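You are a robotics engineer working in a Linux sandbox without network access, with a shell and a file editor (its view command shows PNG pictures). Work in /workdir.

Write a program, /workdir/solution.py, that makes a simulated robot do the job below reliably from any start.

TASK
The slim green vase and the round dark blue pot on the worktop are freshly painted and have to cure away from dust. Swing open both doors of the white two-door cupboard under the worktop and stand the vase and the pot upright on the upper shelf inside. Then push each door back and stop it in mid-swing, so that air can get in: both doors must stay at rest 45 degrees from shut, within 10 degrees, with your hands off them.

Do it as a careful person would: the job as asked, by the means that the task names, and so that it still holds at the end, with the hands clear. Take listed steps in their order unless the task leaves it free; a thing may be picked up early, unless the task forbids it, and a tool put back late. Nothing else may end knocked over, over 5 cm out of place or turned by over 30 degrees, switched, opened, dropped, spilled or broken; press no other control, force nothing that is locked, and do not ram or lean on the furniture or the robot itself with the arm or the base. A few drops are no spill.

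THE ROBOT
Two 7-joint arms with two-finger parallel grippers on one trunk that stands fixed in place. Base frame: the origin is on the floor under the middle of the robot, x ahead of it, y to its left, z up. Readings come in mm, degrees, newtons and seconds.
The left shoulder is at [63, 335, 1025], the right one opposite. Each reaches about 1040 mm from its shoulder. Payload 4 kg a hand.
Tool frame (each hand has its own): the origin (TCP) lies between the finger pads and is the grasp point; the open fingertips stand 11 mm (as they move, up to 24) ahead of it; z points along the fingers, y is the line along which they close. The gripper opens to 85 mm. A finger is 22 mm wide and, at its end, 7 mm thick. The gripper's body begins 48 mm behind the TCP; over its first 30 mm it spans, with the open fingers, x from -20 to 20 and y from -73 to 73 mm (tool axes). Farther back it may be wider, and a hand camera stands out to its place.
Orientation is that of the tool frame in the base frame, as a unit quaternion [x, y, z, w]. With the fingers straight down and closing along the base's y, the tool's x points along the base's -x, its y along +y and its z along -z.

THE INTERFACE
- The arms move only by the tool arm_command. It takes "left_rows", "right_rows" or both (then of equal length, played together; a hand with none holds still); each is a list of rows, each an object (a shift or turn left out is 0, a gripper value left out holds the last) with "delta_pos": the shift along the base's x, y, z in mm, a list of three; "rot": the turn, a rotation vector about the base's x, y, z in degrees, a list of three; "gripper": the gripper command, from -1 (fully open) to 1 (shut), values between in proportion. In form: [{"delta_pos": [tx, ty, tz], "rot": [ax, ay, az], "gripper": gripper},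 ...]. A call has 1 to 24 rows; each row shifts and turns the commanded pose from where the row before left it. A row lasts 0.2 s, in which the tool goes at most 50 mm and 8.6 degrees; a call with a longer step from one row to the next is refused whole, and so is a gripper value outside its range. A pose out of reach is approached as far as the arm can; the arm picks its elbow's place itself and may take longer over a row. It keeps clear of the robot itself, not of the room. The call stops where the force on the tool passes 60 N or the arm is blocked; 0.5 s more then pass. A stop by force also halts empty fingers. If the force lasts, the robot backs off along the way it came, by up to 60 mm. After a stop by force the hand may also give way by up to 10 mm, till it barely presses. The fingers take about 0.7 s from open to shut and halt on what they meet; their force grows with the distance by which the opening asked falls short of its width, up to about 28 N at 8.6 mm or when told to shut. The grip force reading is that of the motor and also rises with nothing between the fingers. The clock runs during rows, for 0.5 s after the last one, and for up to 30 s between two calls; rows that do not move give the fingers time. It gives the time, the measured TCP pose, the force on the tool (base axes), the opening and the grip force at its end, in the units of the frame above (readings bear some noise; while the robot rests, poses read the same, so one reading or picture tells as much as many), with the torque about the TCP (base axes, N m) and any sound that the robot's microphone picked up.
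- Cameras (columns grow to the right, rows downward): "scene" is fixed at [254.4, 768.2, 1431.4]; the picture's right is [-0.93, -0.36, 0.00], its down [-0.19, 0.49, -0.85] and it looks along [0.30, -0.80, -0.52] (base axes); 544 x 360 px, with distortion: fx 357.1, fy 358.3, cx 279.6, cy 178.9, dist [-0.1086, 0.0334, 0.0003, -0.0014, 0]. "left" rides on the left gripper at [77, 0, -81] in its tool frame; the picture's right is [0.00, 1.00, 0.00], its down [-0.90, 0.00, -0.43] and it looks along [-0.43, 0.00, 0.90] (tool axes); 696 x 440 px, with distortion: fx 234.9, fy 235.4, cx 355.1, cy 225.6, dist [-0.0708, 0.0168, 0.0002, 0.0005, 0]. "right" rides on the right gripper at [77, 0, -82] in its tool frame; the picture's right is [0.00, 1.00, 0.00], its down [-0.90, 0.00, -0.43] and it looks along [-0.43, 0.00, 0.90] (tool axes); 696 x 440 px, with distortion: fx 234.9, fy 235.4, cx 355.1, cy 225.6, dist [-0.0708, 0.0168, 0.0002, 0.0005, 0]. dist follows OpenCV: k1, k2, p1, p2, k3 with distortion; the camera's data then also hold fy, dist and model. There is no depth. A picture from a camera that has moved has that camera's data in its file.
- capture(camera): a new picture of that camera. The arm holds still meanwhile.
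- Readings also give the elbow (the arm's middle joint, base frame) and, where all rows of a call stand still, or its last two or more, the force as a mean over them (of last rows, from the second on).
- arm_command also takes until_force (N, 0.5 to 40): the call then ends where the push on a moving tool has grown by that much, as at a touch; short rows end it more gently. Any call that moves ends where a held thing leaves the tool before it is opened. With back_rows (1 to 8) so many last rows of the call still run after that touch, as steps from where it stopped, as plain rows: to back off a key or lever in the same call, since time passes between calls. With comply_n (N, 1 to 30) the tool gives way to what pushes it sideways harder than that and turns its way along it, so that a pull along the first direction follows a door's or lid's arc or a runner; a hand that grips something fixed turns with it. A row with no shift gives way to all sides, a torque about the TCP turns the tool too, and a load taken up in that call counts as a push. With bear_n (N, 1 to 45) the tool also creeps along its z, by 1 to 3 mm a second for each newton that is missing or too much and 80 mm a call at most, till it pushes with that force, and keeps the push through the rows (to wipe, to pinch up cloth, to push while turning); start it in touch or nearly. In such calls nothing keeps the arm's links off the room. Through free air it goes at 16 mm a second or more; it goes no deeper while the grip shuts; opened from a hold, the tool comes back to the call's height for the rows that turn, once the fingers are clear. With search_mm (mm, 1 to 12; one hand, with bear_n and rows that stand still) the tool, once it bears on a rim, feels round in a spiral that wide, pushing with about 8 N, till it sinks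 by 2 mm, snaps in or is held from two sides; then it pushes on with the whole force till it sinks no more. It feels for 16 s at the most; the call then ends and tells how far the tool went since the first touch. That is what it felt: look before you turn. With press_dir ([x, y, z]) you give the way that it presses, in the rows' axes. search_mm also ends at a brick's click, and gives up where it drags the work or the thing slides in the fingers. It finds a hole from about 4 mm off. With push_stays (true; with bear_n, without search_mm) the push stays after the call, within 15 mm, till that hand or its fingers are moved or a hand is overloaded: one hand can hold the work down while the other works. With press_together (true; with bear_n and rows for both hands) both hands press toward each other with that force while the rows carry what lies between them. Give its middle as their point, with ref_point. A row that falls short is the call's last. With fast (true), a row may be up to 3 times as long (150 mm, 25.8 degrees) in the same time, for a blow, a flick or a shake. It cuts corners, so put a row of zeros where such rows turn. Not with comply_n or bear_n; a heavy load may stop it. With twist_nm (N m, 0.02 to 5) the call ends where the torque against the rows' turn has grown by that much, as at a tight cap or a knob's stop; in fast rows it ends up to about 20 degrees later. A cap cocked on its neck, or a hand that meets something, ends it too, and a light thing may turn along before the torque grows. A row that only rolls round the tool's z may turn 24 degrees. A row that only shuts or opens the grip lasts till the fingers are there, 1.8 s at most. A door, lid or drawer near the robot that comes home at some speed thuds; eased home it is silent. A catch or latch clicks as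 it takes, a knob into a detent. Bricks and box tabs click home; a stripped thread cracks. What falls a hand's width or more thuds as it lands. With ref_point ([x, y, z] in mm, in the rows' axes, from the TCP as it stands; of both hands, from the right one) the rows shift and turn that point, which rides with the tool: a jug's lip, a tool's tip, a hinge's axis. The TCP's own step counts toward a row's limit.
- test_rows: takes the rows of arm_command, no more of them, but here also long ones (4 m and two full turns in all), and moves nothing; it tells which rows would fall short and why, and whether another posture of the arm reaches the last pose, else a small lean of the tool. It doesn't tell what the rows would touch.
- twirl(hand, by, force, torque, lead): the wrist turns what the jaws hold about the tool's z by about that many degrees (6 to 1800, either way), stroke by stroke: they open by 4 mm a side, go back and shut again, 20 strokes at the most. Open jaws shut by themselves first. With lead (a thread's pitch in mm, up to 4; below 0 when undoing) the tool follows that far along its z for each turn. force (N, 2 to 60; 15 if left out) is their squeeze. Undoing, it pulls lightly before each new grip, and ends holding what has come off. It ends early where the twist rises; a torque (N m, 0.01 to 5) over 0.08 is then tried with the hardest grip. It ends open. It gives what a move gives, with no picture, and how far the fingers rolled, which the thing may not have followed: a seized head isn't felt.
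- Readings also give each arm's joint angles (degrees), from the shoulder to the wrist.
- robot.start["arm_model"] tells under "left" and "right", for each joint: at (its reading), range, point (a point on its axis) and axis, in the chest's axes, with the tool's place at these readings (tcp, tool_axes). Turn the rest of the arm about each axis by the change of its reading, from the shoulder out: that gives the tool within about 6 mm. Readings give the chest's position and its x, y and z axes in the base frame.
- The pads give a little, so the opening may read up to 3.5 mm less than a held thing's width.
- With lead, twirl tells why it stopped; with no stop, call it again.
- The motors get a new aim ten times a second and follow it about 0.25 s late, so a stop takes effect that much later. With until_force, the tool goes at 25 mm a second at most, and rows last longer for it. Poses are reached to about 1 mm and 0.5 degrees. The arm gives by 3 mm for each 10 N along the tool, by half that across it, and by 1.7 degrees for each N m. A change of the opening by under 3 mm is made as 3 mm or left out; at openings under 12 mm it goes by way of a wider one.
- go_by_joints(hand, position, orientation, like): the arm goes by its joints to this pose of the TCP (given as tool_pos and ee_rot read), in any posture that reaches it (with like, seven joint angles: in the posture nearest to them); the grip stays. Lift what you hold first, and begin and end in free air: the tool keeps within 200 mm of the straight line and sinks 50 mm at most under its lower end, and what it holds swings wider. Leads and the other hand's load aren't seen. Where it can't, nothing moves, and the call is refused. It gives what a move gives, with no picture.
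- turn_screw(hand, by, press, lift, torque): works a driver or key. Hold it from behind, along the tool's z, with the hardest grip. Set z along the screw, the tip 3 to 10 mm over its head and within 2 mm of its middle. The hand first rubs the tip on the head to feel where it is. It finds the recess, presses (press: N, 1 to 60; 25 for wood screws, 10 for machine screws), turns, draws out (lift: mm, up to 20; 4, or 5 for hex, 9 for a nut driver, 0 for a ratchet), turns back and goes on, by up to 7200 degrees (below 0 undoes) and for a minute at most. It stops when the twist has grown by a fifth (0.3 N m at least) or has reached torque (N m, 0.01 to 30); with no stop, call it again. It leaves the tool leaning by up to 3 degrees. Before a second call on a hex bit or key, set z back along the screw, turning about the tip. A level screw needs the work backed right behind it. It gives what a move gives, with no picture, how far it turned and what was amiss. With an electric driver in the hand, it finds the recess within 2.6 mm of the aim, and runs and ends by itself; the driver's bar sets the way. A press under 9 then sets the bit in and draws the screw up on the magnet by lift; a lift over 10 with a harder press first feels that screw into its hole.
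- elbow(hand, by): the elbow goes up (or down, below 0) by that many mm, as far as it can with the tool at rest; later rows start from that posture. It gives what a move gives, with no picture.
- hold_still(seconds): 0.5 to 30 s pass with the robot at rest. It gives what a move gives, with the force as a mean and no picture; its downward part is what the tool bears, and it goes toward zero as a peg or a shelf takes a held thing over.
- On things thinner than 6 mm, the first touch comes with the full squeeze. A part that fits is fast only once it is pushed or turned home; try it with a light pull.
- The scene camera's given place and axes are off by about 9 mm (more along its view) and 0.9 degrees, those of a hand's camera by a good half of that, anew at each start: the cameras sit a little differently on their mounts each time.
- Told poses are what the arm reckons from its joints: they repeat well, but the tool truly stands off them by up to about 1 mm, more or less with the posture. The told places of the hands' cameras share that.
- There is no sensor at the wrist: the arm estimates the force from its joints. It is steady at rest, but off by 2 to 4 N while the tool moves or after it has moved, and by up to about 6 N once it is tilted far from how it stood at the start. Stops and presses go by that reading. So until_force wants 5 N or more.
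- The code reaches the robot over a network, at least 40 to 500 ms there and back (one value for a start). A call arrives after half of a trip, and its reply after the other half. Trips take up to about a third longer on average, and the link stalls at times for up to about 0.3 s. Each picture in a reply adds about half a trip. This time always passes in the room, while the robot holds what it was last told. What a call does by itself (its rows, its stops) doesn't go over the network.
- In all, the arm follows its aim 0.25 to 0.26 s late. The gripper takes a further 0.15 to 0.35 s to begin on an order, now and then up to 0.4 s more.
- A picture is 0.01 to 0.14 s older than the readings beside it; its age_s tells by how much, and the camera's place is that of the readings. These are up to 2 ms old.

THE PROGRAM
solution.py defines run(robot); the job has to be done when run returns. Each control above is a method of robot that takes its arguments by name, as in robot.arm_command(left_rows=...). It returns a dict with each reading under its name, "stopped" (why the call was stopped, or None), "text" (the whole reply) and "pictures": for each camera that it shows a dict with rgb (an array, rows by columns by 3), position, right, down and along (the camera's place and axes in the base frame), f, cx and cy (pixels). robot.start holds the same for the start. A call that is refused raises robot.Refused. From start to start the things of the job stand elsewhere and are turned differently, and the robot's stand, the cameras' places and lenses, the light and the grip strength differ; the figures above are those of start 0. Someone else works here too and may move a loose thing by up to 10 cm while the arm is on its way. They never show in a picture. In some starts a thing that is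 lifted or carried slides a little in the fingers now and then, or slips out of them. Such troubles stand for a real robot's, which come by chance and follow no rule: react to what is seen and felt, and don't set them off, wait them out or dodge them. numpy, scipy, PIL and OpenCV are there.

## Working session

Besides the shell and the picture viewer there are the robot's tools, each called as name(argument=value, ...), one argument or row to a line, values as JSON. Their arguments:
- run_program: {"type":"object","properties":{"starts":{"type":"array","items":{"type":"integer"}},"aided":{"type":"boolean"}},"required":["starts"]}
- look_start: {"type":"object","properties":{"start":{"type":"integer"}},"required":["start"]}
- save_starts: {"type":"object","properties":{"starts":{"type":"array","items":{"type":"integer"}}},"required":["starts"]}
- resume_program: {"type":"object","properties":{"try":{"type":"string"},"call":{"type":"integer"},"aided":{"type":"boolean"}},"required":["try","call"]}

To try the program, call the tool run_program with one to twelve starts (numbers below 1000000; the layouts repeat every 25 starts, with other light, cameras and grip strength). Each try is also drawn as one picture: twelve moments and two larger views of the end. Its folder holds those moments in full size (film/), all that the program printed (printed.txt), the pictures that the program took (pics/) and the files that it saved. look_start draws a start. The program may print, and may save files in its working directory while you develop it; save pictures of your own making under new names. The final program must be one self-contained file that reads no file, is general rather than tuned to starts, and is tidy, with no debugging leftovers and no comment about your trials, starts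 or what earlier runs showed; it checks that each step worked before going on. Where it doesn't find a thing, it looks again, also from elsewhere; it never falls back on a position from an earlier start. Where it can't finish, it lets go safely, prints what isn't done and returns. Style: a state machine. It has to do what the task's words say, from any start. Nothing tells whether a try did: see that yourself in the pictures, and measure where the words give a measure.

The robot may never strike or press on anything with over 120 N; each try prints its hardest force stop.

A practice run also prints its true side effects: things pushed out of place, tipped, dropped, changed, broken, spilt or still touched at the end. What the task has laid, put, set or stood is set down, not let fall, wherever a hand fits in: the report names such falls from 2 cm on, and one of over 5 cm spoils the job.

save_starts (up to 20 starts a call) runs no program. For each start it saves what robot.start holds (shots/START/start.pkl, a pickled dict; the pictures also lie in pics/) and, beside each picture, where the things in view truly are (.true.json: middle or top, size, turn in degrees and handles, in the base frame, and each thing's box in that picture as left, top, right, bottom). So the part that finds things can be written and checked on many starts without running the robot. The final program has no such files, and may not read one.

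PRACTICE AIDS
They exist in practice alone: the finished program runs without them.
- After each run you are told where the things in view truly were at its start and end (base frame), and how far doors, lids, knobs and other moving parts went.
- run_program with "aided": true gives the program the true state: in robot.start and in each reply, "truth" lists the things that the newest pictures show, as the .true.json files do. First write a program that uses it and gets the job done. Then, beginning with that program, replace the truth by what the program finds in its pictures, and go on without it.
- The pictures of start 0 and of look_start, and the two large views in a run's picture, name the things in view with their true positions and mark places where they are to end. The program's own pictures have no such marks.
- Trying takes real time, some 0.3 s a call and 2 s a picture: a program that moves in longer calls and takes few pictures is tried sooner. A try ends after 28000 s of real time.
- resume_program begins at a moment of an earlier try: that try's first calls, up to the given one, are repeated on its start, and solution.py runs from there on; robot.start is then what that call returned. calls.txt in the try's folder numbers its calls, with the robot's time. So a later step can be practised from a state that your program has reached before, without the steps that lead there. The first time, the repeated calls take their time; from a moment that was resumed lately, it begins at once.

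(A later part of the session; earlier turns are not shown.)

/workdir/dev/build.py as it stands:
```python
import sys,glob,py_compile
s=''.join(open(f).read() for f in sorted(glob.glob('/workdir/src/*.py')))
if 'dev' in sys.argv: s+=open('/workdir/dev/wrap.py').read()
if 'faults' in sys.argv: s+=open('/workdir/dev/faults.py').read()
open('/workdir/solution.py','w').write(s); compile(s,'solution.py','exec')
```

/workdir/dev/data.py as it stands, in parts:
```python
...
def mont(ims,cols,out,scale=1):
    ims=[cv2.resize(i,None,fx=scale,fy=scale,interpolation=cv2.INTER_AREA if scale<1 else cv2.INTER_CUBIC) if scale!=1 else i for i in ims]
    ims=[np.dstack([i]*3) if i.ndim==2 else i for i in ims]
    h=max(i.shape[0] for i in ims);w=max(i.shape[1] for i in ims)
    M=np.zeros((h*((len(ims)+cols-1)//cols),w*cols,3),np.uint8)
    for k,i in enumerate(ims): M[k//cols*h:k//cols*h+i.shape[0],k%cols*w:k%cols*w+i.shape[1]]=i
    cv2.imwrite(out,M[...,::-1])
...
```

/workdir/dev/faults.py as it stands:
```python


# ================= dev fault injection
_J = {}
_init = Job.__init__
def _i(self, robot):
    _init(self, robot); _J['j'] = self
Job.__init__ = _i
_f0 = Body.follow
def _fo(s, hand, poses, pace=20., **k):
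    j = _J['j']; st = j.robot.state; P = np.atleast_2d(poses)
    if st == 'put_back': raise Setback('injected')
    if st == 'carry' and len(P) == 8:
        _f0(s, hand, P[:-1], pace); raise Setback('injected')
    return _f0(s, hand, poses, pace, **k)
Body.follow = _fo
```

run_program(
  starts=[250,251,252,253,254,255,256,257,258,259,260,261],
)

```text
start 250: the program ran to its end; ended at 377 s after 152 calls; force stops 0; side effects: none; picture: runs/023_start250/film.png
truly, at the start (base frame, mm): left paint cupboard door middle [657.0, 3.0, 490.0], turned to 0.0 degrees (shut 0.0, open 108.0); right paint cupboard door middle [657.0, -445.0, 490.0], turned to 0.0 degrees (shut 0.0, open 108.0); poured vase middle [773.0, -236.0, 945.0], turned -84.0 degrees; marbled pot middle [888.0, -110.0, 920.0], turned 8.0 degrees; kitchen scale tare button middle [784.0, 30.0, 889.0], slid to -0.0 (shut 0.0, open 2.0); kitchen scale middle [870.0, 85.0, 879.0], turned -90.0 degrees; mixing cup middle [770.0, 330.0, 917.0], turned 0.0 degrees
truly, at the end (base frame, mm): left paint cupboard door middle [497.0, 61.0, 490.0], turned to 44.4 degrees (shut 0.0, open 108.0); right paint cupboard door middle [498.0, -503.0, 490.0], turned to 44.3 degrees (shut 0.0, open 108.0); poured vase middle [784.0, -105.0, 575.0], turned -60.0 degrees; top paint cupboard shelf top [930.0, -221.0, 500.0], turned -90.0 degrees; marbled pot middle [782.0, 45.0, 550.0], turned -4.0 degrees
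truly, parts that move: left paint cupboard door turns from 0 (shut) to 108 (open) degrees: 0 at the start, 0 to 97 on the way, 44.4 at the end; right paint cupboard door turns from 0 (shut) to 108 (open) degrees: 0 at the start, 0 to 95.6 on the way, 44.3 at the end; kitchen scale tare button slides from 0 (shut) to 2 (open) mm: -0 at the start, -0 to -0 on the way, -0 at the end; top supply chest drawer slides from 0 (shut) to 445 (open) mm: 0 at the start, 0 to 0 on the way, 0 at the end
The left door stands at 44.0 degrees.
The right door stands at 44.5 degrees.
The job is done.

start 251: the program ran to its end; ended at 417 s after 161 calls; force stops 0; side effects: none; picture: runs/023_start251/film.png
truly, at the start (base frame, mm): left paint cupboard door middle [657.0, 103.0, 490.0], turned to 0.0 degrees (shut 0.0, open 108.0); right paint cupboard door middle [657.0, -345.0, 490.0], turned to 0.0 degrees (shut 0.0, open 108.0); poured vase middle [670.0, -244.0, 945.0], turned -131.0 degrees; marbled pot middle [882.0, -220.0, 920.0], turned -172.0 degrees; kitchen scale tare button middle [784.0, -33.0, 889.0], slid to -0.0 (shut 0.0, open 2.0); kitchen scale middle [870.0, 22.0, 879.0], turned -90.0 degrees
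truly, at the end (base frame, mm): left paint cupboard door middle [497.0, 161.0, 490.0], turned to 44.5 degrees (shut 0.0, open 108.0); right paint cupboard door middle [496.0, -405.0, 490.0], turned to 45.0 degrees (shut 0.0, open 108.0); poured vase middle [773.0, 66.0, 575.0], turned -110.0 degrees; marbled pot middle [782.0, -76.0, 550.0], turned -158.0 degrees
truly, parts that move: left paint cupboard door turns from 0 (shut) to 108 (open) degrees: 0 at the start, 0 to 96.9 on the way, 44.5 at the end; right paint cupboard door turns from 0 (shut) to 108 (open) degrees: 0 at the start, 0 to 96.4 on the way, 45 at the end; kitchen scale tare button slides from 0 (shut) to 2 (open) mm: -0 at the start, -0 to -0 on the way, -0 at the end; top supply chest drawer slides from 0 (shut) to 445 (open) mm: 0 at the start, 0 to 0 on the way, 0 at the end; second supply chest drawer slides from 0 (shut) to 445 (open) mm: 0 at the start, 0 to 0 on the way, 0 at the end; third supply chest drawer slides from 0 (shut) to 445 (open) mm: 0 at the start, 0 to 0 on the way, 0 at the end
The left door stands at 44.2 degrees.
The right door stands at 44.8 degrees.
The job is done.

start 252: the program ran to its end; ended at 383 s after 153 calls; force stops 0; side effects: none; picture: runs/023_start252/film.png
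truly, at the start (base frame, mm): left paint cupboard door middle [657.0, 3.0, 490.0], turned to 0.0 degrees (shut 0.0, open 108.0); right paint cupboard door middle [657.0, -445.0, 490.0], turned to 0.0 degrees (shut 0.0, open 108.0); poured vase middle [874.0, -138.0, 945.0], turned -37.0 degrees; marbled pot middle [676.0, -253.0, 920.0], turned -177.0 degrees; kitchen scale tare button middle [784.0, 63.0, 889.0], slid to -0.0 (shut 0.0, open 2.0); kitchen scale middle [870.0, 118.0, 879.0], turned -90.0 degrees; mixing cup middle [770.0, 330.0, 917.0], turned 0.0 degrees
truly, at the end (base frame, mm): left paint cupboard door middle [497.0, 62.0, 490.0], turned to 44.6 degrees (shut 0.0, open 108.0); right paint cupboard door middle [495.0, -505.0, 490.0], turned to 45.1 degrees (shut 0.0, open 108.0); poured vase middle [778.0, 61.0, 575.0], turned -23.0 degrees; marbled pot middle [777.0, -92.0, 550.0], turned -137.0 degrees
truly, parts that move: left paint cupboard door turns from 0 (shut) to 108 (open) degrees: 0 at the start, 0 to 96.9 on the way, 44.6 at the end; right paint cupboard door turns from 0 (shut) to 108 (open) degrees: 0 at the start, 0 to 95.5 on the way, 45.1 at the end; kitchen scale tare button slides from 0 (shut) to 2 (open) mm: -0 at the start, -0 to -0 on the way, -0 at the end; top supply chest drawer slides from 0 (shut) to 445 (open) mm: 0 at the start, 0 to 0 on the way, 0 at the end
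The left door stands at 44.2 degrees.
The right door stands at 45.2 degrees.
The job is done.

start 253: the program ran to its end; ended at 361 s after 148 calls; force stops 0; side effects: none; picture: runs/023_start253/film.png
truly, at the start (base frame, mm): left paint cupboard door middle [657.0, 403.0, 490.0], turned to 0.0 degrees (shut 0.0, open 108.0); right paint cupboard door middle [657.0, -45.0, 490.0], turned to 0.0 degrees (shut 0.0, open 108.0); poured vase middle [868.0, 221.0, 945.0], turned 60.0 degrees; marbled pot middle [693.0, 250.0, 920.0], turned 0.0 degrees; rinse tub middle [773.0, -50.0, 930.0], turned 0.0 degrees
truly, at the end (base frame, mm): left paint cupboard door middle [497.0, 462.0, 490.0], turned to 44.6 degrees (shut 0.0, open 108.0); right paint cupboard door middle [496.0, -104.0, 490.0], turned to 44.8 degrees (shut 0.0, open 108.0); poured vase middle [748.0, 31.0, 575.0], turned 35.0 degrees; marbled pot middle [774.0, 456.0, 550.0], turned 28.0 degrees
truly, parts that move: left paint cupboard door turns from 0 (shut) to 108 (open) degrees: 0 at the start, 0 to 96.8 on the way, 44.6 at the end; right paint cupboard door turns from 0 (shut) to 108 (open) degrees: 0 at the start, 0 to 95.6 on the way, 44.8 at the end; kitchen scale tare button slides from 0 (shut) to 2 (open) mm: -0 at the start, -0 to -0 on the way, -0 at the end; top supply chest drawer slides from 0 (shut) to 445 (open) mm: 0 at the start, 0 to 0 on the way, 0 at the end; second supply chest drawer slides from 0 (shut) to 445 (open) mm: 0 at the start, 0 to 0 on the way, 0 at the end; third supply chest drawer slides from 0 (shut) to 445 (open) mm: 0 at the start, 0 to 0 on the way, 0 at the end
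The left door stands at 44.2 degrees.
The right door stands at 45.0 degrees.
The job is done.

start 254: the program ran to its end; ended at 392 s after 145 calls; force stops 0; side effects: none; picture: runs/023_start254/film.png
truly, at the start (base frame, mm): left paint cupboard door middle [707.0, 253.0, 490.0], turned to 0.0 degrees (shut 0.0, open 108.0); right paint cupboard door middle [707.0, -195.0, 490.0], turned to 0.0 degrees (shut 0.0, open 108.0); poured vase middle [733.0, -105.0, 945.0], turned -30.0 degrees; marbled pot middle [755.0, 52.0, 920.0], turned -104.0 degrees
truly, at the end (base frame, mm): left paint cupboard door middle [546.0, 312.0, 490.0], turned to 44.7 degrees (shut 0.0, open 108.0); right paint cupboard door middle [545.0, -255.0, 490.0], turned to 45.3 degrees (shut 0.0, open 108.0); poured vase middle [831.0, -28.0, 575.0], turned -50.0 degrees; marbled pot middle [831.0, -247.0, 550.0], turned -90.0 degrees
truly, parts that move: left paint cupboard door turns from 0 (shut) to 108 (open) degrees: 0 at the start, 0 to 96.8 on the way, 44.7 at the end; right paint cupboard door turns from 0 (shut) to 108 (open) degrees: 0 at the start, 0 to 96.6 on the way, 45.3 at the end; kitchen scale tare button slides from 0 (shut) to 2 (open) mm: -0 at the start, -0 to -0 on the way, -0 at the end
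The left door stands at 44.5 degrees.
The right door stands at 44.8 degrees.
The job is done.

start 255: the program ran to its end; ended at 409 s after 153 calls; force stops 0; side effects: none; picture: runs/023_start255/film.png
truly, at the start (base frame, mm): left paint cupboard door middle [757.0, 253.0, 490.0], turned to 0.0 degrees (shut 0.0, open 108.0); right paint cupboard door middle [757.0, -195.0, 490.0], turned to 0.0 degrees (shut 0.0, open 108.0); poured vase middle [779.0, -145.0, 945.0], turned 175.0 degrees; marbled pot middle [793.0, 104.0, 920.0], turned -67.0 degrees
truly, at the end (base frame, mm): left paint cupboard door middle [598.0, 311.0, 490.0], turned to 44.2 degrees (shut 0.0, open 108.0); right paint cupboard door middle [594.0, -256.0, 490.0], turned to 45.5 degrees (shut 0.0, open 108.0); poured vase middle [886.0, -37.0, 575.0], turned 161.0 degrees; marbled pot middle [883.0, 270.0, 550.0], turned -79.0 degrees
truly, parts that move: left paint cupboard door turns from 0 (shut) to 108 (open) degrees: 0 at the start, 0 to 96.7 on the way, 44.2 at the end; right paint cupboard door turns from 0 (shut) to 108 (open) degrees: 0 at the start, 0 to 95.5 on the way, 45.5 at the end; kitchen scale tare button slides from 0 (shut) to 2 (open) mm: -0 at the start, -0 to -0 on the way, -0 at the end
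The left door stands at 44.0 degrees.
The right door stands at 45.5 degrees.
The job is done.

start 256: the program ran to its end; ended at 348 s after 147 calls; force stops 0; side effects: none; picture: runs/023_start256/film.png
truly, at the start (base frame, mm): left paint cupboard door middle [707.0, 303.0, 490.0], turned to 0.0 degrees (shut 0.0, open 108.0); right paint cupboard door middle [707.0, -145.0, 490.0], turned to 0.0 degrees (shut 0.0, open 108.0); poured vase middle [724.0, 59.0, 945.0], turned 122.0 degrees; marbled pot middle [800.0, 195.0, 920.0], turned 0.0 degrees
truly, at the end (base frame, mm): left paint cupboard door middle [547.0, 361.0, 490.0], turned to 44.5 degrees (shut 0.0, open 108.0); right paint cupboard door middle [545.0, -206.0, 490.0], turned to 45.4 degrees (shut 0.0, open 108.0); poured vase middle [826.0, 47.0, 575.0], turned 126.0 degrees; marbled pot middle [842.0, -123.0, 550.0], turned -15.0 degrees
truly, parts that move: left paint cupboard door turns from 0 (shut) to 108 (open) degrees: 0 at the start, 0 to 96.7 on the way, 44.5 at the end; right paint cupboard door turns from 0 (shut) to 108 (open) degrees: 0 at the start, 0 to 95.8 on the way, 45.4 at the end; kitchen scale tare button slides from 0 (shut) to 2 (open) mm: -0 at the start, -0 to -0 on the way, -0 at the end; top supply chest drawer slides from 0 (shut) to 445 (open) mm: 0 at the start, 0 to 0 on the way, 0 at the end
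The left door stands at 44.2 degrees.
The right door stands at 45.2 degrees.
The job is done.

start 257: the program ran to its end; ended at 362 s after 153 calls; force stops 0; side effects: none; picture: runs/023_start257/film.png
truly, at the start (base frame, mm): left paint cupboard door middle [757.0, 203.0, 490.0], turned to 0.0 degrees (shut 0.0, open 108.0); right paint cupboard door middle [757.0, -245.0, 490.0], turned to 0.0 degrees (shut 0.0, open 108.0); poured vase middle [804.0, -289.0, 945.0], turned 80.0 degrees; marbled pot middle [850.0, -42.0, 920.0], turned 0.0 degrees
truly, at the end (base frame, mm): left paint cupboard door middle [597.0, 262.0, 490.0], turned to 44.6 degrees (shut 0.0, open 108.0); right paint cupboard door middle [594.0, -307.0, 490.0], turned to 45.7 degrees (shut 0.0, open 108.0); poured vase middle [883.0, -136.0, 575.0], turned 85.0 degrees; marbled pot middle [872.0, 111.0, 550.0], turned 15.0 degrees
truly, parts that move: left paint cupboard door turns from 0 (shut) to 108 (open) degrees: 0 at the start, 0 to 96.5 on the way, 44.6 at the end; right paint cupboard door turns from 0 (shut) to 108 (open) degrees: 0 at the start, 0 to 96.1 on the way, 45.7 at the end; top supply chest drawer slides from 0 (shut) to 445 (open) mm: 0 at the start, 0 to 0 on the way, 0 at the end; kitchen scale tare button slides from 0 (shut) to 2 (open) mm: -0 at the start, -0 to -0 on the way, -0 at the end; second supply chest drawer slides from 0 (shut) to 445 (open) mm: 0 at the start, 0 to 0 on the way, 0 at the end
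The left door stands at 44.2 degrees.
The right door stands at 45.8 degrees.
The job is done.

start 258: the program ran to its end; ended at 402 s after 159 calls; force stops 0; side effects: none; picture: runs/023_start258/film.png
truly, at the start (base frame, mm): left paint cupboard door middle [604.0, 254.0, 490.0], turned to 0.0 degrees (shut 0.0, open 108.0); right paint cupboard door middle [921.0, -63.0, 490.0], turned to 0.0 degrees (shut 0.0, open 108.0); poured vase middle [810.0, 144.0, 945.0], turned -174.0 degrees; marbled pot middle [884.0, 246.0, 920.0], turned -44.0 degrees
truly, at the end (base frame, mm): left paint cupboard door middle [449.0, 183.0, 490.0], turned to 44.8 degrees (shut 0.0, open 108.0); right paint cupboard door middle [849.0, -219.0, 490.0], turned to 45.1 degrees (shut 0.0, open 108.0); poured vase middle [785.0, 249.0, 575.0], turned -165.0 degrees; marbled pot middle [681.0, 358.0, 550.0], turned -35.0 degrees; sponge middle [177.0, 841.0, 886.0]
truly, parts that move: left paint cupboard door turns from 0 (shut) to 108 (open) degrees: 0 at the start, 0 to 79.3 on the way, 44.8 at the end; right paint cupboard door turns from 0 (shut) to 108 (open) degrees: 0 at the start, 0 to 89.8 on the way, 45.1 at the end; kitchen scale tare button slides from 0 (shut) to 2 (open) mm: -0 at the start, -0 to -0 on the way, -0 at the end; top supply chest drawer slides from 0 (shut) to 445 (open) mm: 0 at the start, 0 to 0 on the way, 0 at the end
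The left door stands at 44.8 degrees.
The right door stands at 45.2 degrees.
The job is done.

start 259: the program ran to its end; ended at 345 s after 159 calls; force stops 0; side effects: none; picture: runs/023_start259/film.png
truly, at the start (base frame, mm): left paint cupboard door middle [757.0, 253.0, 490.0], turned to 0.0 degrees (shut 0.0, open 108.0); right paint cupboard door middle [757.0, -195.0, 490.0], turned to 0.0 degrees (shut 0.0, open 108.0); poured vase middle [766.0, -45.0, 945.0], turned 173.0 degrees; marbled pot middle [833.0, 146.0, 920.0], turned 20.0 degrees
truly, at the end (base frame, mm): left paint cupboard door middle [597.0, 311.0, 490.0], turned to 44.5 degrees (shut 0.0, open 108.0); right paint cupboard door middle [593.0, -257.0, 490.0], turned to 46.0 degrees (shut 0.0, open 108.0); poured vase middle [885.0, -18.0, 575.0], turned 157.0 degrees; marbled pot middle [876.0, 161.0, 550.0], turned 34.0 degrees
truly, parts that move: left paint cupboard door turns from 0 (shut) to 108 (open) degrees: 0 at the start, 0 to 96.6 on the way, 44.5 at the end; right paint cupboard door turns from 0 (shut) to 108 (open) degrees: 0 at the start, 0 to 95.9 on the way, 46 at the end; kitchen scale tare button slides from 0 (shut) to 2 (open) mm: -0 at the start, -0 to -0 on the way, -0 at the end
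The left door stands at 44.2 degrees.
The right door stands at 45.8 degrees.
The job is done.

start 260: the program ran to its end; ended at 344 s after 153 calls; force stops 0; side effects: none; picture: runs/023_start260/film.png
truly, at the start (base frame, mm): left paint cupboard door middle [757.0, 253.0, 490.0], turned to 0.0 degrees (shut 0.0, open 108.0); right paint cupboard door middle [757.0, -195.0, 490.0], turned to 0.0 degrees (shut 0.0, open 108.0); poured vase middle [761.0, -79.0, 945.0], turned 126.0 degrees; marbled pot middle [850.0, 235.0, 920.0], turned 0.0 degrees
truly, at the end (base frame, mm): left paint cupboard door middle [597.0, 311.0, 490.0], turned to 44.5 degrees (shut 0.0, open 108.0); right paint cupboard door middle [596.0, -255.0, 490.0], turned to 45.0 degrees (shut 0.0, open 108.0); poured vase middle [883.0, -249.0, 575.0], turned 128.0 degrees; top paint cupboard shelf top [1030.0, 29.0, 500.0], turned -90.0 degrees; marbled pot middle [868.0, 155.0, 550.0], turned -26.0 degrees
truly, parts that move: left paint cupboard door turns from 0 (shut) to 108 (open) degrees: 0 at the start, 0 to 96.5 on the way, 44.5 at the end; right paint cupboard door turns from 0 (shut) to 108 (open) degrees: 0 at the start, 0 to 96 on the way, 45 at the end; kitchen scale tare button slides from 0 (shut) to 2 (open) mm: -0 at the start, -0 to -0 on the way, -0 at the end
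The left door stands at 44.2 degrees.
The right door stands at 44.8 degrees.
The job is done.

start 261: the program ran to its end; ended at 383 s after 153 calls; force stops 0; side effects: none; picture: runs/023_start261/film.png
truly, at the start (base frame, mm): left paint cupboard door middle [707.0, 253.0, 490.0], turned to 0.0 degrees (shut 0.0, open 108.0); right paint cupboard door middle [707.0, -195.0, 490.0], turned to 0.0 degrees (shut 0.0, open 108.0); poured vase middle [764.0, -153.0, 945.0], turned 99.0 degrees; marbled pot middle [909.0, -114.0, 920.0], turned 5.0 degrees
truly, at the end (base frame, mm): left paint cupboard door middle [547.0, 311.0, 490.0], turned to 44.5 degrees (shut 0.0, open 108.0); right paint cupboard door middle [545.0, -255.0, 490.0], turned to 45.1 degrees (shut 0.0, open 108.0); poured vase middle [834.0, 63.0, 575.0], turned 83.0 degrees; marbled pot middle [834.0, -99.0, 550.0], turned 31.0 degrees
truly, parts that move: left paint cupboard door turns from 0 (shut) to 108 (open) degrees: 0 at the start, 0 to 96.9 on the way, 44.5 at the end; right paint cupboard door turns from 0 (shut) to 108 (open) degrees: 0 at the start, 0 to 96.2 on the way, 45.1 at the end; kitchen scale tare button slides from 0 (shut) to 2 (open) mm: -0 at the start, -0 to -0 on the way, -0 at the end
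The left door stands at 44.2 degrees.
The right door stands at 44.8 degrees.
The job is done.
```

run_program(
  starts=[5012,5013,5014,5015,5016,5017,5018,5019,5021,5022,5023,5024],
)

```text
start 5012: the program ran to its end; ended at 385 s after 150 calls; force stops 0; side effects: none; picture: runs/024_start5012/film.png
truly, at the start (base frame, mm): left paint cupboard door middle [707.0, 303.0, 490.0], turned to 0.0 degrees (shut 0.0, open 108.0); right paint cupboard door middle [707.0, -145.0, 490.0], turned to 0.0 degrees (shut 0.0, open 108.0); poured vase middle [719.0, -244.0, 945.0], turned -114.0 degrees; marbled pot middle [800.0, 79.0, 920.0], turned 0.0 degrees
truly, at the end (base frame, mm): left paint cupboard door middle [547.0, 361.0, 490.0], turned to 44.4 degrees (shut 0.0, open 108.0); right paint cupboard door middle [544.0, -206.0, 490.0], turned to 45.4 degrees (shut 0.0, open 108.0); poured vase middle [836.0, 66.0, 575.0], turned -143.0 degrees; top paint cupboard shelf top [980.0, 79.0, 500.0], turned -90.0 degrees; marbled pot middle [825.0, -102.0, 550.0], turned -41.0 degrees
truly, parts that move: left paint cupboard door turns from 0 (shut) to 108 (open) degrees: 0 at the start, 0 to 96.9 on the way, 44.4 at the end; right paint cupboard door turns from 0 (shut) to 108 (open) degrees: 0 at the start, 0 to 95.4 on the way, 45.4 at the end; kitchen scale tare button slides from 0 (shut) to 2 (open) mm: -0 at the start, -0 to -0 on the way, -0 at the end
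The left door stands at 44.0 degrees.
The right door stands at 45.5 degrees.
The job is done.

start 5013: the program ran to its end; ended at 456 s after 178 calls; force stops 0; side effects: none; picture: runs/024_start5013/film.png
truly, at the start (base frame, mm): left paint cupboard door middle [604.0, 325.0, 490.0], turned to 0.0 degrees (shut 0.0, open 108.0); right paint cupboard door middle [921.0, 8.0, 490.0], turned to 0.0 degrees (shut 0.0, open 108.0); poured vase middle [873.0, 355.0, 945.0], turned -8.0 degrees; marbled pot middle [713.0, 267.0, 920.0], turned 104.0 degrees; kitchen scale tare button middle [640.0, 469.0, 889.0], slid to -0.0 (shut 0.0, open 2.0)
truly, at the end (base frame, mm): left paint cupboard door middle [450.0, 253.0, 490.0], turned to 44.3 degrees (shut 0.0, open 108.0); right paint cupboard door middle [849.0, -145.0, 490.0], turned to 44.4 degrees (shut 0.0, open 108.0); poured vase middle [908.0, 195.0, 575.0], turned 28.0 degrees; top paint cupboard shelf top [955.0, 360.0, 500.0], turned -45.0 degrees; marbled pot middle [719.0, 399.0, 550.0], turned 148.0 degrees; sponge middle [177.0, 912.0, 886.0]; mixing cup middle [453.0, 636.0, 917.0], turned 45.0 degrees; top supply chest drawer middle [363.0, 829.0, 744.0], slid to 0.0 (shut 0.0, open 445.0)
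truly, parts that move: left paint cupboard door turns from 0 (shut) to 108 (open) degrees: 0 at the start, 0 to 79.1 on the way, 44.3 at the end; right paint cupboard door turns from 0 (shut) to 108 (open) degrees: 0 at the start, 0 to 95.8 on the way, 44.4 at the end; kitchen scale tare button slides from 0 (shut) to 2 (open) mm: -0 at the start, -0 to -0 on the way, -0 at the end; top supply chest drawer slides from 0 (shut) to 445 (open) mm: 0 at the start, 0 to 0 on the way, 0 at the end
Setback in GRIP: the pot has slid in the fingers
The left door stands at 44.5 degrees.
The right door stands at 44.2 degrees.
The job is done.

start 5014: the program ran to its end; ended at 369 s after 147 calls; force stops 0; side effects: none; picture: runs/024_start5014/film.png
truly, at the start (base frame, mm): left paint cupboard door middle [657.0, 403.0, 490.0], turned to 0.0 degrees (shut 0.0, open 108.0); right paint cupboard door middle [657.0, -45.0, 490.0], turned to 0.0 degrees (shut 0.0, open 108.0); poured vase middle [858.0, -28.0, 945.0], turned 71.0 degrees; marbled pot middle [750.0, 128.0, 920.0], turned 0.0 degrees; kitchen scale tare button middle [784.0, 223.0, 889.0], slid to -0.0 (shut 0.0, open 2.0)
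truly, at the end (base frame, mm): left paint cupboard door middle [497.0, 461.0, 490.0], turned to 44.4 degrees (shut 0.0, open 108.0); right paint cupboard door middle [495.0, -105.0, 490.0], turned to 45.1 degrees (shut 0.0, open 108.0); poured vase middle [784.0, 29.0, 575.0], turned 111.0 degrees; marbled pot middle [769.0, 181.0, 550.0], turned -35.0 degrees
truly, parts that move: left paint cupboard door turns from 0 (shut) to 108 (open) degrees: 0 at the start, 0 to 96.8 on the way, 44.4 at the end; right paint cupboard door turns from 0 (shut) to 108 (open) degrees: 0 at the start, 0 to 96 on the way, 45.1 at the end; kitchen scale tare button slides from 0 (shut) to 2 (open) mm: -0 at the start, -0 to -0 on the way, -0 at the end; top supply chest drawer slides from 0 (shut) to 445 (open) mm: 0 at the start, 0 to 0 on the way, 0 at the end
The left door stands at 44.2 degrees.
The right door stands at 45.0 degrees.
The job is done.

start 5015: the program ran to its end; ended at 411 s after 152 calls; force stops 0; side effects: none; picture: runs/024_start5015/film.png
truly, at the start (base frame, mm): left paint cupboard door middle [707.0, 253.0, 490.0], turned to 0.0 degrees (shut 0.0, open 108.0); right paint cupboard door middle [707.0, -195.0, 490.0], turned to 0.0 degrees (shut 0.0, open 108.0); poured vase middle [713.0, -228.0, 945.0], turned 168.0 degrees; marbled pot middle [850.0, -58.0, 920.0], turned 49.0 degrees; kitchen scale tare button middle [834.0, 74.0, 889.0], slid to -0.0 (shut 0.0, open 2.0)
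truly, at the end (base frame, mm): left paint cupboard door middle [548.0, 311.0, 490.0], turned to 44.4 degrees (shut 0.0, open 108.0); right paint cupboard door middle [545.0, -256.0, 490.0], turned to 45.3 degrees (shut 0.0, open 108.0); poured vase middle [836.0, -11.0, 575.0], turned -177.0 degrees; marbled pot middle [823.0, 176.0, 550.0], turned 79.0 degrees
truly, parts that move: left paint cupboard door turns from 0 (shut) to 108 (open) degrees: 0 at the start, 0 to 96.8 on the way, 44.4 at the end; right paint cupboard door turns from 0 (shut) to 108 (open) degrees: 0 at the start, 0 to 96.4 on the way, 45.3 at the end; kitchen scale tare button slides from 0 (shut) to 2 (open) mm: -0 at the start, -0 to -0 on the way, -0 at the end
The left door stands at 44.0 degrees.
The right door stands at 45.5 degrees.
The job is done.

start 5016: the program ran to its end; ended at 333 s after 146 calls; force stops 0; side effects: none; picture: runs/024_start5016/film.png
truly, at the start (base frame, mm): left paint cupboard door middle [707.0, 253.0, 490.0], turned to 0.0 degrees (shut 0.0, open 108.0); right paint cupboard door middle [707.0, -195.0, 490.0], turned to 0.0 degrees (shut 0.0, open 108.0); poured vase middle [737.0, 14.0, 945.0], turned 65.0 degrees; marbled pot middle [769.0, 151.0, 920.0], turned -94.0 degrees
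truly, at the end (base frame, mm): left paint cupboard door middle [547.0, 311.0, 490.0], turned to 44.5 degrees (shut 0.0, open 108.0); right paint cupboard door middle [545.0, -256.0, 490.0], turned to 45.4 degrees (shut 0.0, open 108.0); poured vase middle [829.0, -70.0, 575.0], turned 98.0 degrees; marbled pot middle [819.0, 172.0, 550.0], turned -75.0 degrees
truly, parts that move: left paint cupboard door turns from 0 (shut) to 108 (open) degrees: 0 at the start, 0 to 96.7 on the way, 44.5 at the end; right paint cupboard door turns from 0 (shut) to 108 (open) degrees: 0 at the start, 0 to 95.6 on the way, 45.4 at the end
The left door stands at 44.2 degrees.
The right door stands at 45.2 degrees.
The job is done.

start 5017: the program ran to its end; ended at 540 s after 195 calls; force stops 0; side effects: none; picture: runs/024_start5017/film.png
truly, at the start (base frame, mm): left paint cupboard door middle [657.0, 403.0, 490.0], turned to 0.0 degrees (shut 0.0, open 108.0); right paint cupboard door middle [657.0, -45.0, 490.0], turned to 0.0 degrees (shut 0.0, open 108.0); poured vase middle [894.0, 111.0, 945.0], turned 37.0 degrees; marbled pot middle [729.0, 74.0, 920.0], turned -25.0 degrees
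truly, at the end (base frame, mm): left paint cupboard door middle [497.0, 461.0, 490.0], turned to 44.5 degrees (shut 0.0, open 108.0); right paint cupboard door middle [495.0, -105.0, 490.0], turned to 45.1 degrees (shut 0.0, open 108.0); poured vase middle [774.0, -51.0, 575.0], turned 67.0 degrees; marbled pot middle [775.0, 192.0, 550.0], turned -57.0 degrees
truly, parts that move: left paint cupboard door turns from 0 (shut) to 108 (open) degrees: 0 at the start, 0 to 97.3 on the way, 44.5 at the end; right paint cupboard door turns from 0 (shut) to 108 (open) degrees: 0 at the start, 0 to 95.6 on the way, 45.1 at the end; kitchen scale tare button slides from 0 (shut) to 2 (open) mm: -0 at the start, -0 to -0 on the way, -0 at the end; top supply chest drawer slides from 0 (shut) to 445 (open) mm: 0 at the start, 0 to 0 on the way, 0 at the end
Setback in GRIP: the pot has slid in the fingers
Setback in GRIP: the pot has slid in the fingers
The left door stands at 44.2 degrees.
The right door stands at 45.0 degrees.
The job is done.

start 5018: the program ran to its end; ended at 335 s after 146 calls; force stops 0; side effects: none; picture: runs/024_start5018/film.png
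truly, at the start (base frame, mm): left paint cupboard door middle [707.0, 253.0, 490.0], turned to 0.0 degrees (shut 0.0, open 108.0); right paint cupboard door middle [707.0, -195.0, 490.0], turned to 0.0 degrees (shut 0.0, open 108.0); poured vase middle [784.0, -193.0, 945.0], turned 128.0 degrees; marbled pot middle [816.0, 37.0, 920.0], turned 35.0 degrees
truly, at the end (base frame, mm): left paint cupboard door middle [547.0, 311.0, 490.0], turned to 44.5 degrees (shut 0.0, open 108.0); right paint cupboard door middle [546.0, -255.0, 490.0], turned to 45.0 degrees (shut 0.0, open 108.0); poured vase middle [836.0, 87.0, 575.0], turned 144.0 degrees; marbled pot middle [825.0, -239.0, 550.0], turned 38.0 degrees
truly, parts that move: left paint cupboard door turns from 0 (shut) to 108 (open) degrees: 0 at the start, 0 to 96.7 on the way, 44.5 at the end; right paint cupboard door turns from 0 (shut) to 108 (open) degrees: 0 at the start, 0 to 95.6 on the way, 45 at the end; kitchen scale tare button slides from 0 (shut) to 2 (open) mm: -0 at the start, -0 to -0 on the way, -0 at the end
The left door stands at 44.2 degrees.
The right door stands at 44.8 degrees.
The job is done.

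start 5019: the program ran to its end; ended at 405 s after 173 calls; force stops 0; side effects: none; picture: runs/024_start5019/film.png
truly, at the start (base frame, mm): left paint cupboard door middle [657.0, 103.0, 490.0], turned to 0.0 degrees (shut 0.0, open 108.0); right paint cupboard door middle [657.0, -345.0, 490.0], turned to 0.0 degrees (shut 0.0, open 108.0); poured vase middle [877.0, -156.0, 945.0], turned -9.0 degrees; marbled pot middle [683.0, -117.0, 920.0], turned 101.0 degrees; kitchen scale tare button middle [784.0, 94.0, 889.0], slid to -0.0 (shut 0.0, open 2.0)
truly, at the end (base frame, mm): left paint cupboard door middle [497.0, 161.0, 490.0], turned to 44.4 degrees (shut 0.0, open 108.0); right paint cupboard door middle [495.0, -405.0, 490.0], turned to 45.1 degrees (shut 0.0, open 108.0); poured vase middle [736.0, -27.0, 575.0], turned -4.0 degrees; marbled pot middle [786.0, -163.0, 550.0], turned 132.0 degrees
truly, parts that move: left paint cupboard door turns from 0 (shut) to 108 (open) degrees: 0 at the start, 0 to 97 on the way, 44.4 at the end; right paint cupboard door turns from 0 (shut) to 108 (open) degrees: 0 at the start, 0 to 95.9 on the way, 45.1 at the end; kitchen scale tare button slides from 0 (shut) to 2 (open) mm: -0 at the start, -0 to -0 on the way, -0 at the end; top supply chest drawer slides from 0 (shut) to 445 (open) mm: 0 at the start, 0 to 0 on the way, 0 at the end; second supply chest drawer slides from 0 (shut) to 445 (open) mm: 0 at the start, 0 to 0 on the way, 0 at the end; third supply chest drawer slides from 0 (shut) to 445 (open) mm: 0 at the start, 0 to 0 on the way, 0 at the end
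Setback in CARRY: the right hand was stopped: stopped in row 8 (right hand): the held thing left the tool; the commanded pose is now the measured one
The left door stands at 44.8 degrees.
The right door stands at 45.0 degrees.
The job is done.

start 5021: the program ran to its end; ended at 384 s after 148 calls; force stops 0; side effects: none; picture: runs/024_start5021/film.png
truly, at the start (base frame, mm): left paint cupboard door middle [707.0, 353.0, 490.0], turned to 0.0 degrees (shut 0.0, open 108.0); right paint cupboard door middle [707.0, -95.0, 490.0], turned to 0.0 degrees (shut 0.0, open 108.0); poured vase middle [946.0, 279.0, 945.0], turned -42.0 degrees; marbled pot middle [765.0, 254.0, 920.0], turned -93.0 degrees
truly, at the end (base frame, mm): left paint cupboard door middle [548.0, 411.0, 490.0], turned to 44.3 degrees (shut 0.0, open 108.0); right paint cupboard door middle [546.0, -155.0, 490.0], turned to 45.0 degrees (shut 0.0, open 108.0); poured vase middle [835.0, -122.0, 575.0], turned -85.0 degrees; marbled pot middle [819.0, 105.0, 550.0], turned -109.0 degrees
truly, parts that move: left paint cupboard door turns from 0 (shut) to 108 (open) degrees: 0 at the start, 0 to 96.5 on the way, 44.3 at the end; right paint cupboard door turns from 0 (shut) to 108 (open) degrees: 0 at the start, 0 to 96.5 on the way, 45 at the end; kitchen scale tare button slides from 0 (shut) to 2 (open) mm: -0 at the start, -0 to -0 on the way, -0 at the end
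The left door stands at 44.0 degrees.
The right door stands at 45.0 degrees.
The job is done.

start 5022: the program ran to its end; ended at 346 s after 149 calls; force stops 0; side effects: none; picture: runs/024_start5022/film.png
truly, at the start (base frame, mm): left paint cupboard door middle [707.0, 253.0, 490.0], turned to 0.0 degrees (shut 0.0, open 108.0); right paint cupboard door middle [707.0, -195.0, 490.0], turned to 0.0 degrees (shut 0.0, open 108.0); poured vase middle [835.0, -181.0, 945.0], turned 2.0 degrees; marbled pot middle [872.0, -51.0, 920.0], turned -164.0 degrees
truly, at the end (base frame, mm): left paint cupboard door middle [547.0, 312.0, 490.0], turned to 44.6 degrees (shut 0.0, open 108.0); right paint cupboard door middle [544.0, -256.0, 490.0], turned to 45.5 degrees (shut 0.0, open 108.0); poured vase middle [833.0, -56.0, 575.0], turned -1.0 degrees; marbled pot middle [823.0, 170.0, 550.0], turned 177.0 degrees
truly, parts that move: left paint cupboard door turns from 0 (shut) to 108 (open) degrees: 0 at the start, 0 to 96.9 on the way, 44.6 at the end; right paint cupboard door turns from 0 (shut) to 108 (open) degrees: 0 at the start, 0 to 96.2 on the way, 45.5 at the end; kitchen scale tare button slides from 0 (shut) to 2 (open) mm: -0 at the start, -0 to -0 on the way, -0 at the end
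The left door stands at 44.5 degrees.
The right door stands at 45.5 degrees.
The job is done.

start 5023: the program ran to its end; ended at 373 s after 146 calls; force stops 0; side effects: none; picture: runs/024_start5023/film.png
truly, at the start (base frame, mm): left paint cupboard door middle [657.0, 503.0, 490.0], turned to 0.0 degrees (shut 0.0, open 108.0); right paint cupboard door middle [657.0, 55.0, 490.0], turned to 0.0 degrees (shut 0.0, open 108.0); poured vase middle [727.0, 263.0, 945.0], turned -142.0 degrees; marbled pot middle [889.0, 146.0, 920.0], turned 66.0 degrees
truly, at the end (base frame, mm): left paint cupboard door middle [497.0, 562.0, 490.0], turned to 44.6 degrees (shut 0.0, open 108.0); right paint cupboard door middle [495.0, -5.0, 490.0], turned to 45.1 degrees (shut 0.0, open 108.0); poured vase middle [772.0, 61.0, 575.0], turned -134.0 degrees; marbled pot middle [773.0, 563.0, 550.0], turned 113.0 degrees
truly, parts that move: left paint cupboard door turns from 0 (shut) to 108 (open) degrees: 0 at the start, 0 to 97 on the way, 44.6 at the end; right paint cupboard door turns from 0 (shut) to 108 (open) degrees: 0 at the start, 0 to 96.2 on the way, 45.1 at the end; kitchen scale tare button slides from 0 (shut) to 2 (open) mm: -0 at the start, -0 to -0 on the way, -0 at the end; top supply chest drawer slides from 0 (shut) to 445 (open) mm: 0 at the start, 0 to 0 on the way, 0 at the end; second supply chest drawer slides from 0 (shut) to 445 (open) mm: 0 at the start, 0 to 0 on the way, 0 at the end; third supply chest drawer slides from 0 (shut) to 445 (open) mm: 0 at the start, 0 to 0 on the way, 0 at the end
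The left door stands at 44.2 degrees.
The right door stands at 45.2 degrees.
The job is done.

start 5024: the program ran to its end; ended at 377 s after 148 calls; force stops 0; side effects: none; picture: runs/024_start5024/film.png
truly, at the start (base frame, mm): left paint cupboard door middle [757.0, 253.0, 490.0], turned to 0.0 degrees (shut 0.0, open 108.0); right paint cupboard door middle [757.0, -195.0, 490.0], turned to 0.0 degrees (shut 0.0, open 108.0); poured vase middle [803.0, -189.0, 945.0], turned 92.0 degrees; marbled pot middle [850.0, -33.0, 920.0], turned 0.0 degrees
truly, at the end (base frame, mm): left paint cupboard door middle [597.0, 311.0, 490.0], turned to 44.5 degrees (shut 0.0, open 108.0); right paint cupboard door middle [596.0, -254.0, 490.0], turned to 44.9 degrees (shut 0.0, open 108.0); poured vase middle [879.0, -4.0, 575.0], turned 100.0 degrees; marbled pot middle [881.0, 227.0, 550.0], turned 24.0 degrees
truly, parts that move: left paint cupboard door turns from 0 (shut) to 108 (open) degrees: 0 at the start, 0 to 96.8 on the way, 44.5 at the end; right paint cupboard door turns from 0 (shut) to 108 (open) degrees: 0 at the start, 0 to 96 on the way, 44.9 at the end; kitchen scale tare button slides from 0 (shut) to 2 (open) mm: -0 at the start, -0 to -0 on the way, -0 at the end
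The left door stands at 44.2 degrees.
The right door stands at 45.0 degrees.
The job is done.
```

```bash
cd /workdir; ls runs/024_start5019 runs/024_start5019/pics | head -90 | tr '\n' ' '; echo; sed -n 95,150p runs/024_start5019/calls.txt | cut -c1-200
```

```text
runs/024_start5019: calls.txt film film.png pics printed.txt solution.py  runs/024_start5019/pics: 000_left.json 000_left.png 000_right.json 000_right.png 000_scene.json 000_scene.png 007_left.json 007_left.png 014_right.json 014_right.png 019_scene.json 019_scene.png 026_left.json 026_left.png 045_left.json 045_left.png 054_left.json 054_left.png 080_right.json 080_right.png 089_right.json 089_right.png 096_scene.json 096_scene.png 100_right.json 100_right.png 102_right.json 102_right.png 105_right.json 105_right.png 108_right.json 108_right.png 115_scene.json 115_scene.png 120_left.json 120_left.png 122_left.json 122_left.png 124_left.json 124_left.png 128_left.json 128_left.png 131_left.json 131_left.png 137_left.json 137_left.png 145_scene.json 145_scene.png 152_right.json 152_right.png 155_right.json 155_right.png 157_right.json 157_right.png 160_right.json 160_right.png 163_right.json 163_right.png 170_right.json 170_right.png 178_left.json 178_left.png 186_left.json 186_left.png 195_right.json 195_right.png 202_right.json 202_right.png 209_scene.json 209_scene.png 210_scene.json 210_scene.png 
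95 226.8 s capture
96 231.4 s arm_command
97 231.4 s capture
98 234.1 s arm_command
99 235.6 s arm_command
100 235.7 s capture
101 239.3 s arm_command
102 242.6 s arm_command
103 242.7 s capture
104 245.9 s arm_command
105 248.6 s arm_command
106 250.2 s arm_command
107 253.5 s arm_command
108 253.6 s capture
109 256.6 s go_by_joints
110 259.3 s go_by_joints
111 262.0 s go_by_joints
112 264.5 s go_by_joints
113 266.5 s go_by_joints
114 269.2 s go_by_joints
115 269.3 s capture
116 284.9 s arm_command
117 288.6 s go_by_joints
118 291.4 s go_by_joints
119 294.3 s go_by_joints
120 297.2 s go_by_joints
121 297.2 s capture
122 300.5 s arm_command
123 300.5 s capture
124 306.1 s arm_command
125 306.1 s capture
126 307.6 s arm_command
127 309.2 s arm_command
128 309.3 s capture
129 311.5 s arm_command
130 314.3 s arm_command
131 314.4 s capture
132 317.8 s arm_command
133 319.9 s arm_command
134 321.3 s arm_command
135 322.6 s arm_command
136 326.0 s arm_command
137 326.1 s capture
138 329.5 s go_by_joints
139 332.4 s go_by_joints
140 334.9 s go_by_joints
141 337.0 s go_by_joints
142 341.6 s go_by_joints
143 343.7 s go_by_joints
144 343.8 s capture
145 346.2 s arm_command
146 348.2 s arm_command
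147 349.8 s arm_command
148 354.0 s arm_command
149 355.5 s arm_command
150 357.3 s arm_command
```

```bash
cd /workdir && python3 - <<'E'
import sys; sys.path.insert(0,'/workdir/dev')
import cv2,glob,json
from data import mont
ims=[]
for n in ('122_left','124_left','128_left','131_left','137_left','145_scene','152_right','160_right','170_right'):
    pass
fs=sorted(glob.glob('runs/024_start5019/pics/*.png'))
sel=[f for f in fs if 96<=int(f.split('/')[-1][:3])<=170]
for f in sel:
    im=cv2.imread(f)[...,::-1].copy(); cv2.putText(im,f.split('/')[-1],(10,30),0,1,(255,0,0),2); ims.append(im)
mont(ims,4,'/tmp/m.png',0.55)
E
sed -n 70,96p runs/024_start5019/calls.txt | tr '\n' ';'
```

```text
70 161.7 s go_by_joints;71 164.4 s go_by_joints;72 167.2 s go_by_joints;73 167.2 s capture;74 181.8 s go_by_joints;75 185.0 s go_by_joints;76 185.1 s capture;77 188.8 s arm_command;78 188.9 s capture;79 193.4 s arm_command;80 193.5 s capture;81 195.9 s arm_command;82 197.4 s arm_command;83 197.5 s capture;84 199.9 s arm_command;85 201.5 s arm_command;86 202.7 s arm_command;87 206.4 s go_by_joints;88 209.4 s go_by_joints;89 209.5 s capture;90 217.3 s go_by_joints;91 220.2 s go_by_joints;92 223.1 s go_by_joints;93 223.2 s capture;94 226.7 s arm_command;95 226.8 s capture;96 231.4 s arm_command;
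```

View /tmp/m.png

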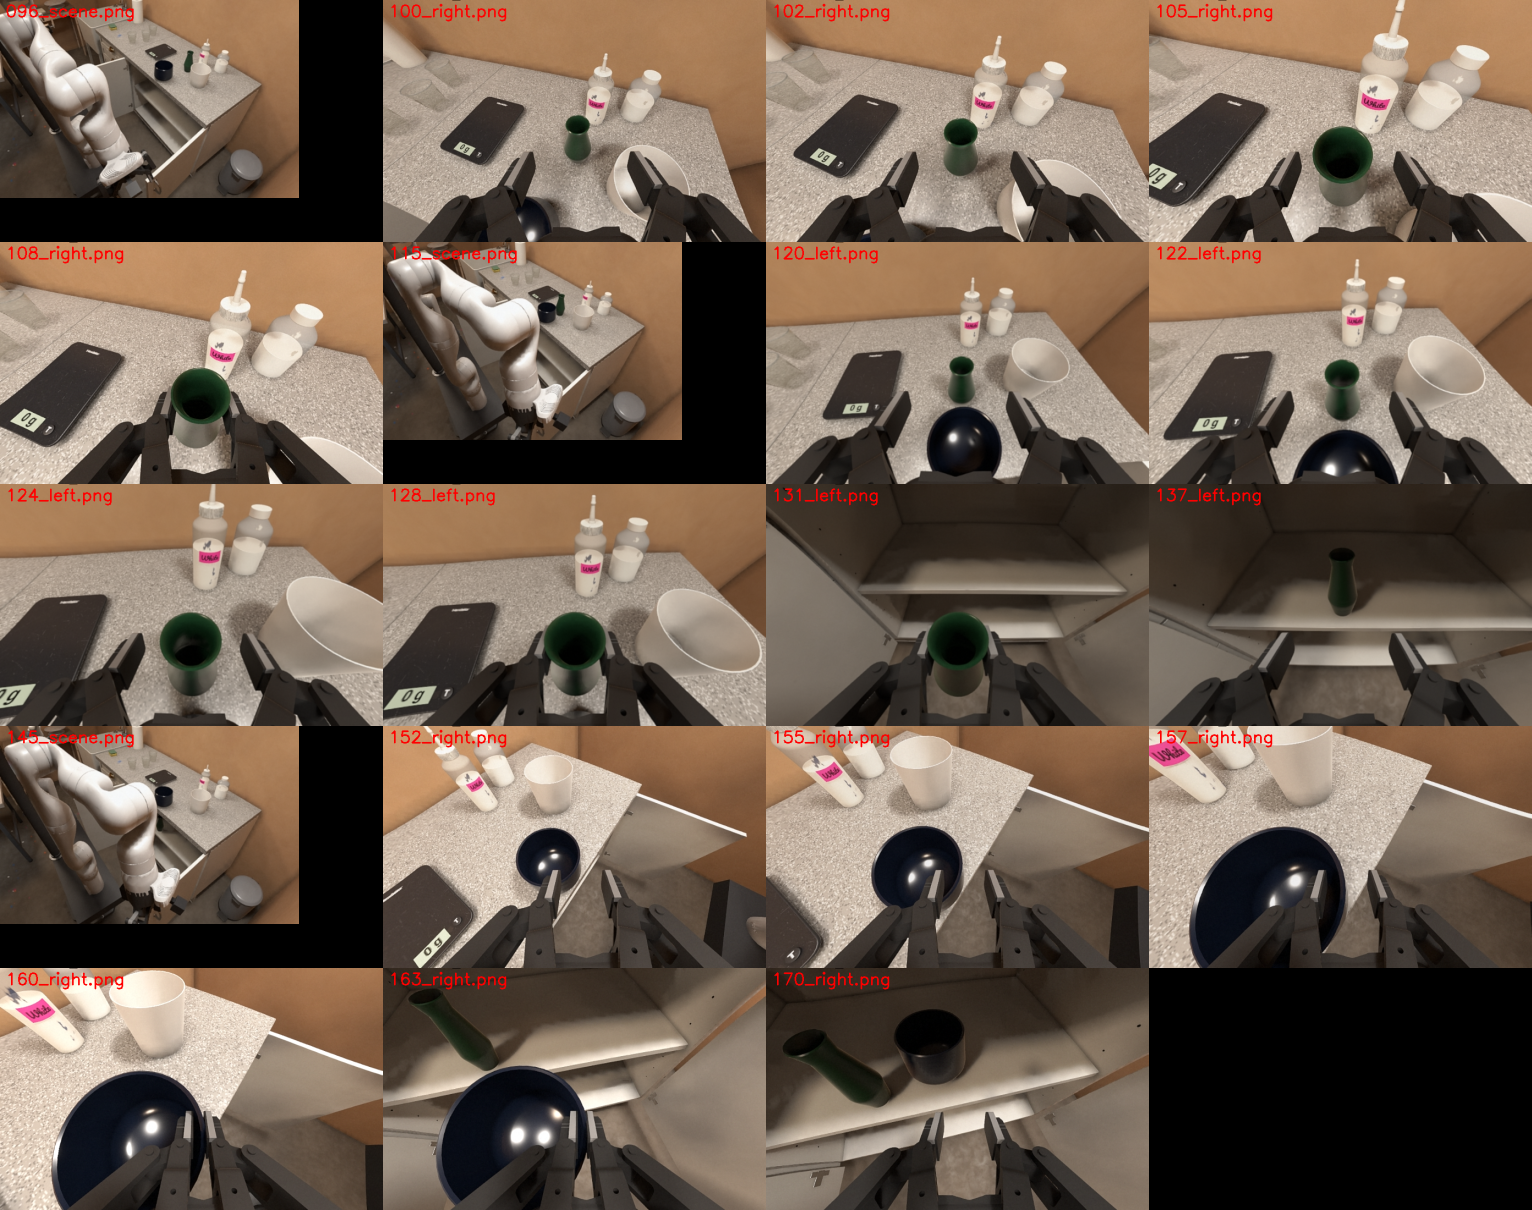

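```bash
cd /workdir && python3 dev/build.py dev && grep -h 'PLAN the vase' runs/0{19,21,22}_start*/log.txt | grep -o "'lift': [0-9]*" | sort -t: -k2 -n | uniq -c | tr '\n' ' '; echo; grep -h 'PLAN the pot' runs/0{19,21,22}_start*/log.txt | grep -o "'lift': [0-9]*" | sort -t: -k2 -n | uniq -c | tr '\n' ' '; cat runs/024_start5019/pics/108_right.json; cat runs/024_start5019/pics/105_right.json
```

```text
     11 'lift': 30       1 'lift': 31       2 'lift': 33       3 'lift': 34       1 'lift': 35       1 'lift': 36       2 'lift': 37       1 'lift': 38       1 'lift': 39       2 'lift': 40       1 'lift': 45       1 'lift': 46       1 'lift': 48       1 'lift': 51       1 'lift': 71       1 'lift': 123       3 'lift': 128       1 'lift': 134       1 'lift': 149 
     12 'lift': 30       3 'lift': 31       1 'lift': 33       1 'lift': 34       1 'lift': 35       2 'lift': 36       1 'lift': 37       1 'lift': 38       2 'lift': 41       1 'lift': 42       1 'lift': 44       1 'lift': 45       1 'lift': 46       2 'lift': 47       1 'lift': 48       1 'lift': 50       1 'lift': 51       1 'lift': 52       1 'lift': 58       1 'lift': 62       1 'lift': 67       1 'lift': 73       1 'lift': 74       1 'lift': 78       1 'lift': 83       2 'lift': 94 {"position": [843.0, -173.3, 1139.4], "right": [0.3148, -0.9492, 0.0001], "down": [-0.7937, -0.2634, -0.5484], "along": [0.5205, 0.1725, -0.8363], "f": 234.9, "cx": 355.1, "cy": 225.6, "fy": 235.4, "dist": [-0.0708, 0.0168, 0.0002, 0.0005, 0], "model": "radial", "age_s": 0.043}{"position": [842.9, -172.6, 1109.9], "right": [0.3156, -0.9489, 0.001], "down": [-0.7893, -0.2631, -0.5548], "along": [0.5268, 0.1744, -0.832], "f": 234.9, "cx": 355.1, "cy": 225.6, "fy": 235.4, "dist": [-0.0708, 0.0168, 0.0002, 0.0005, 0], "model": "radial",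 "age_s": 0.031}
```

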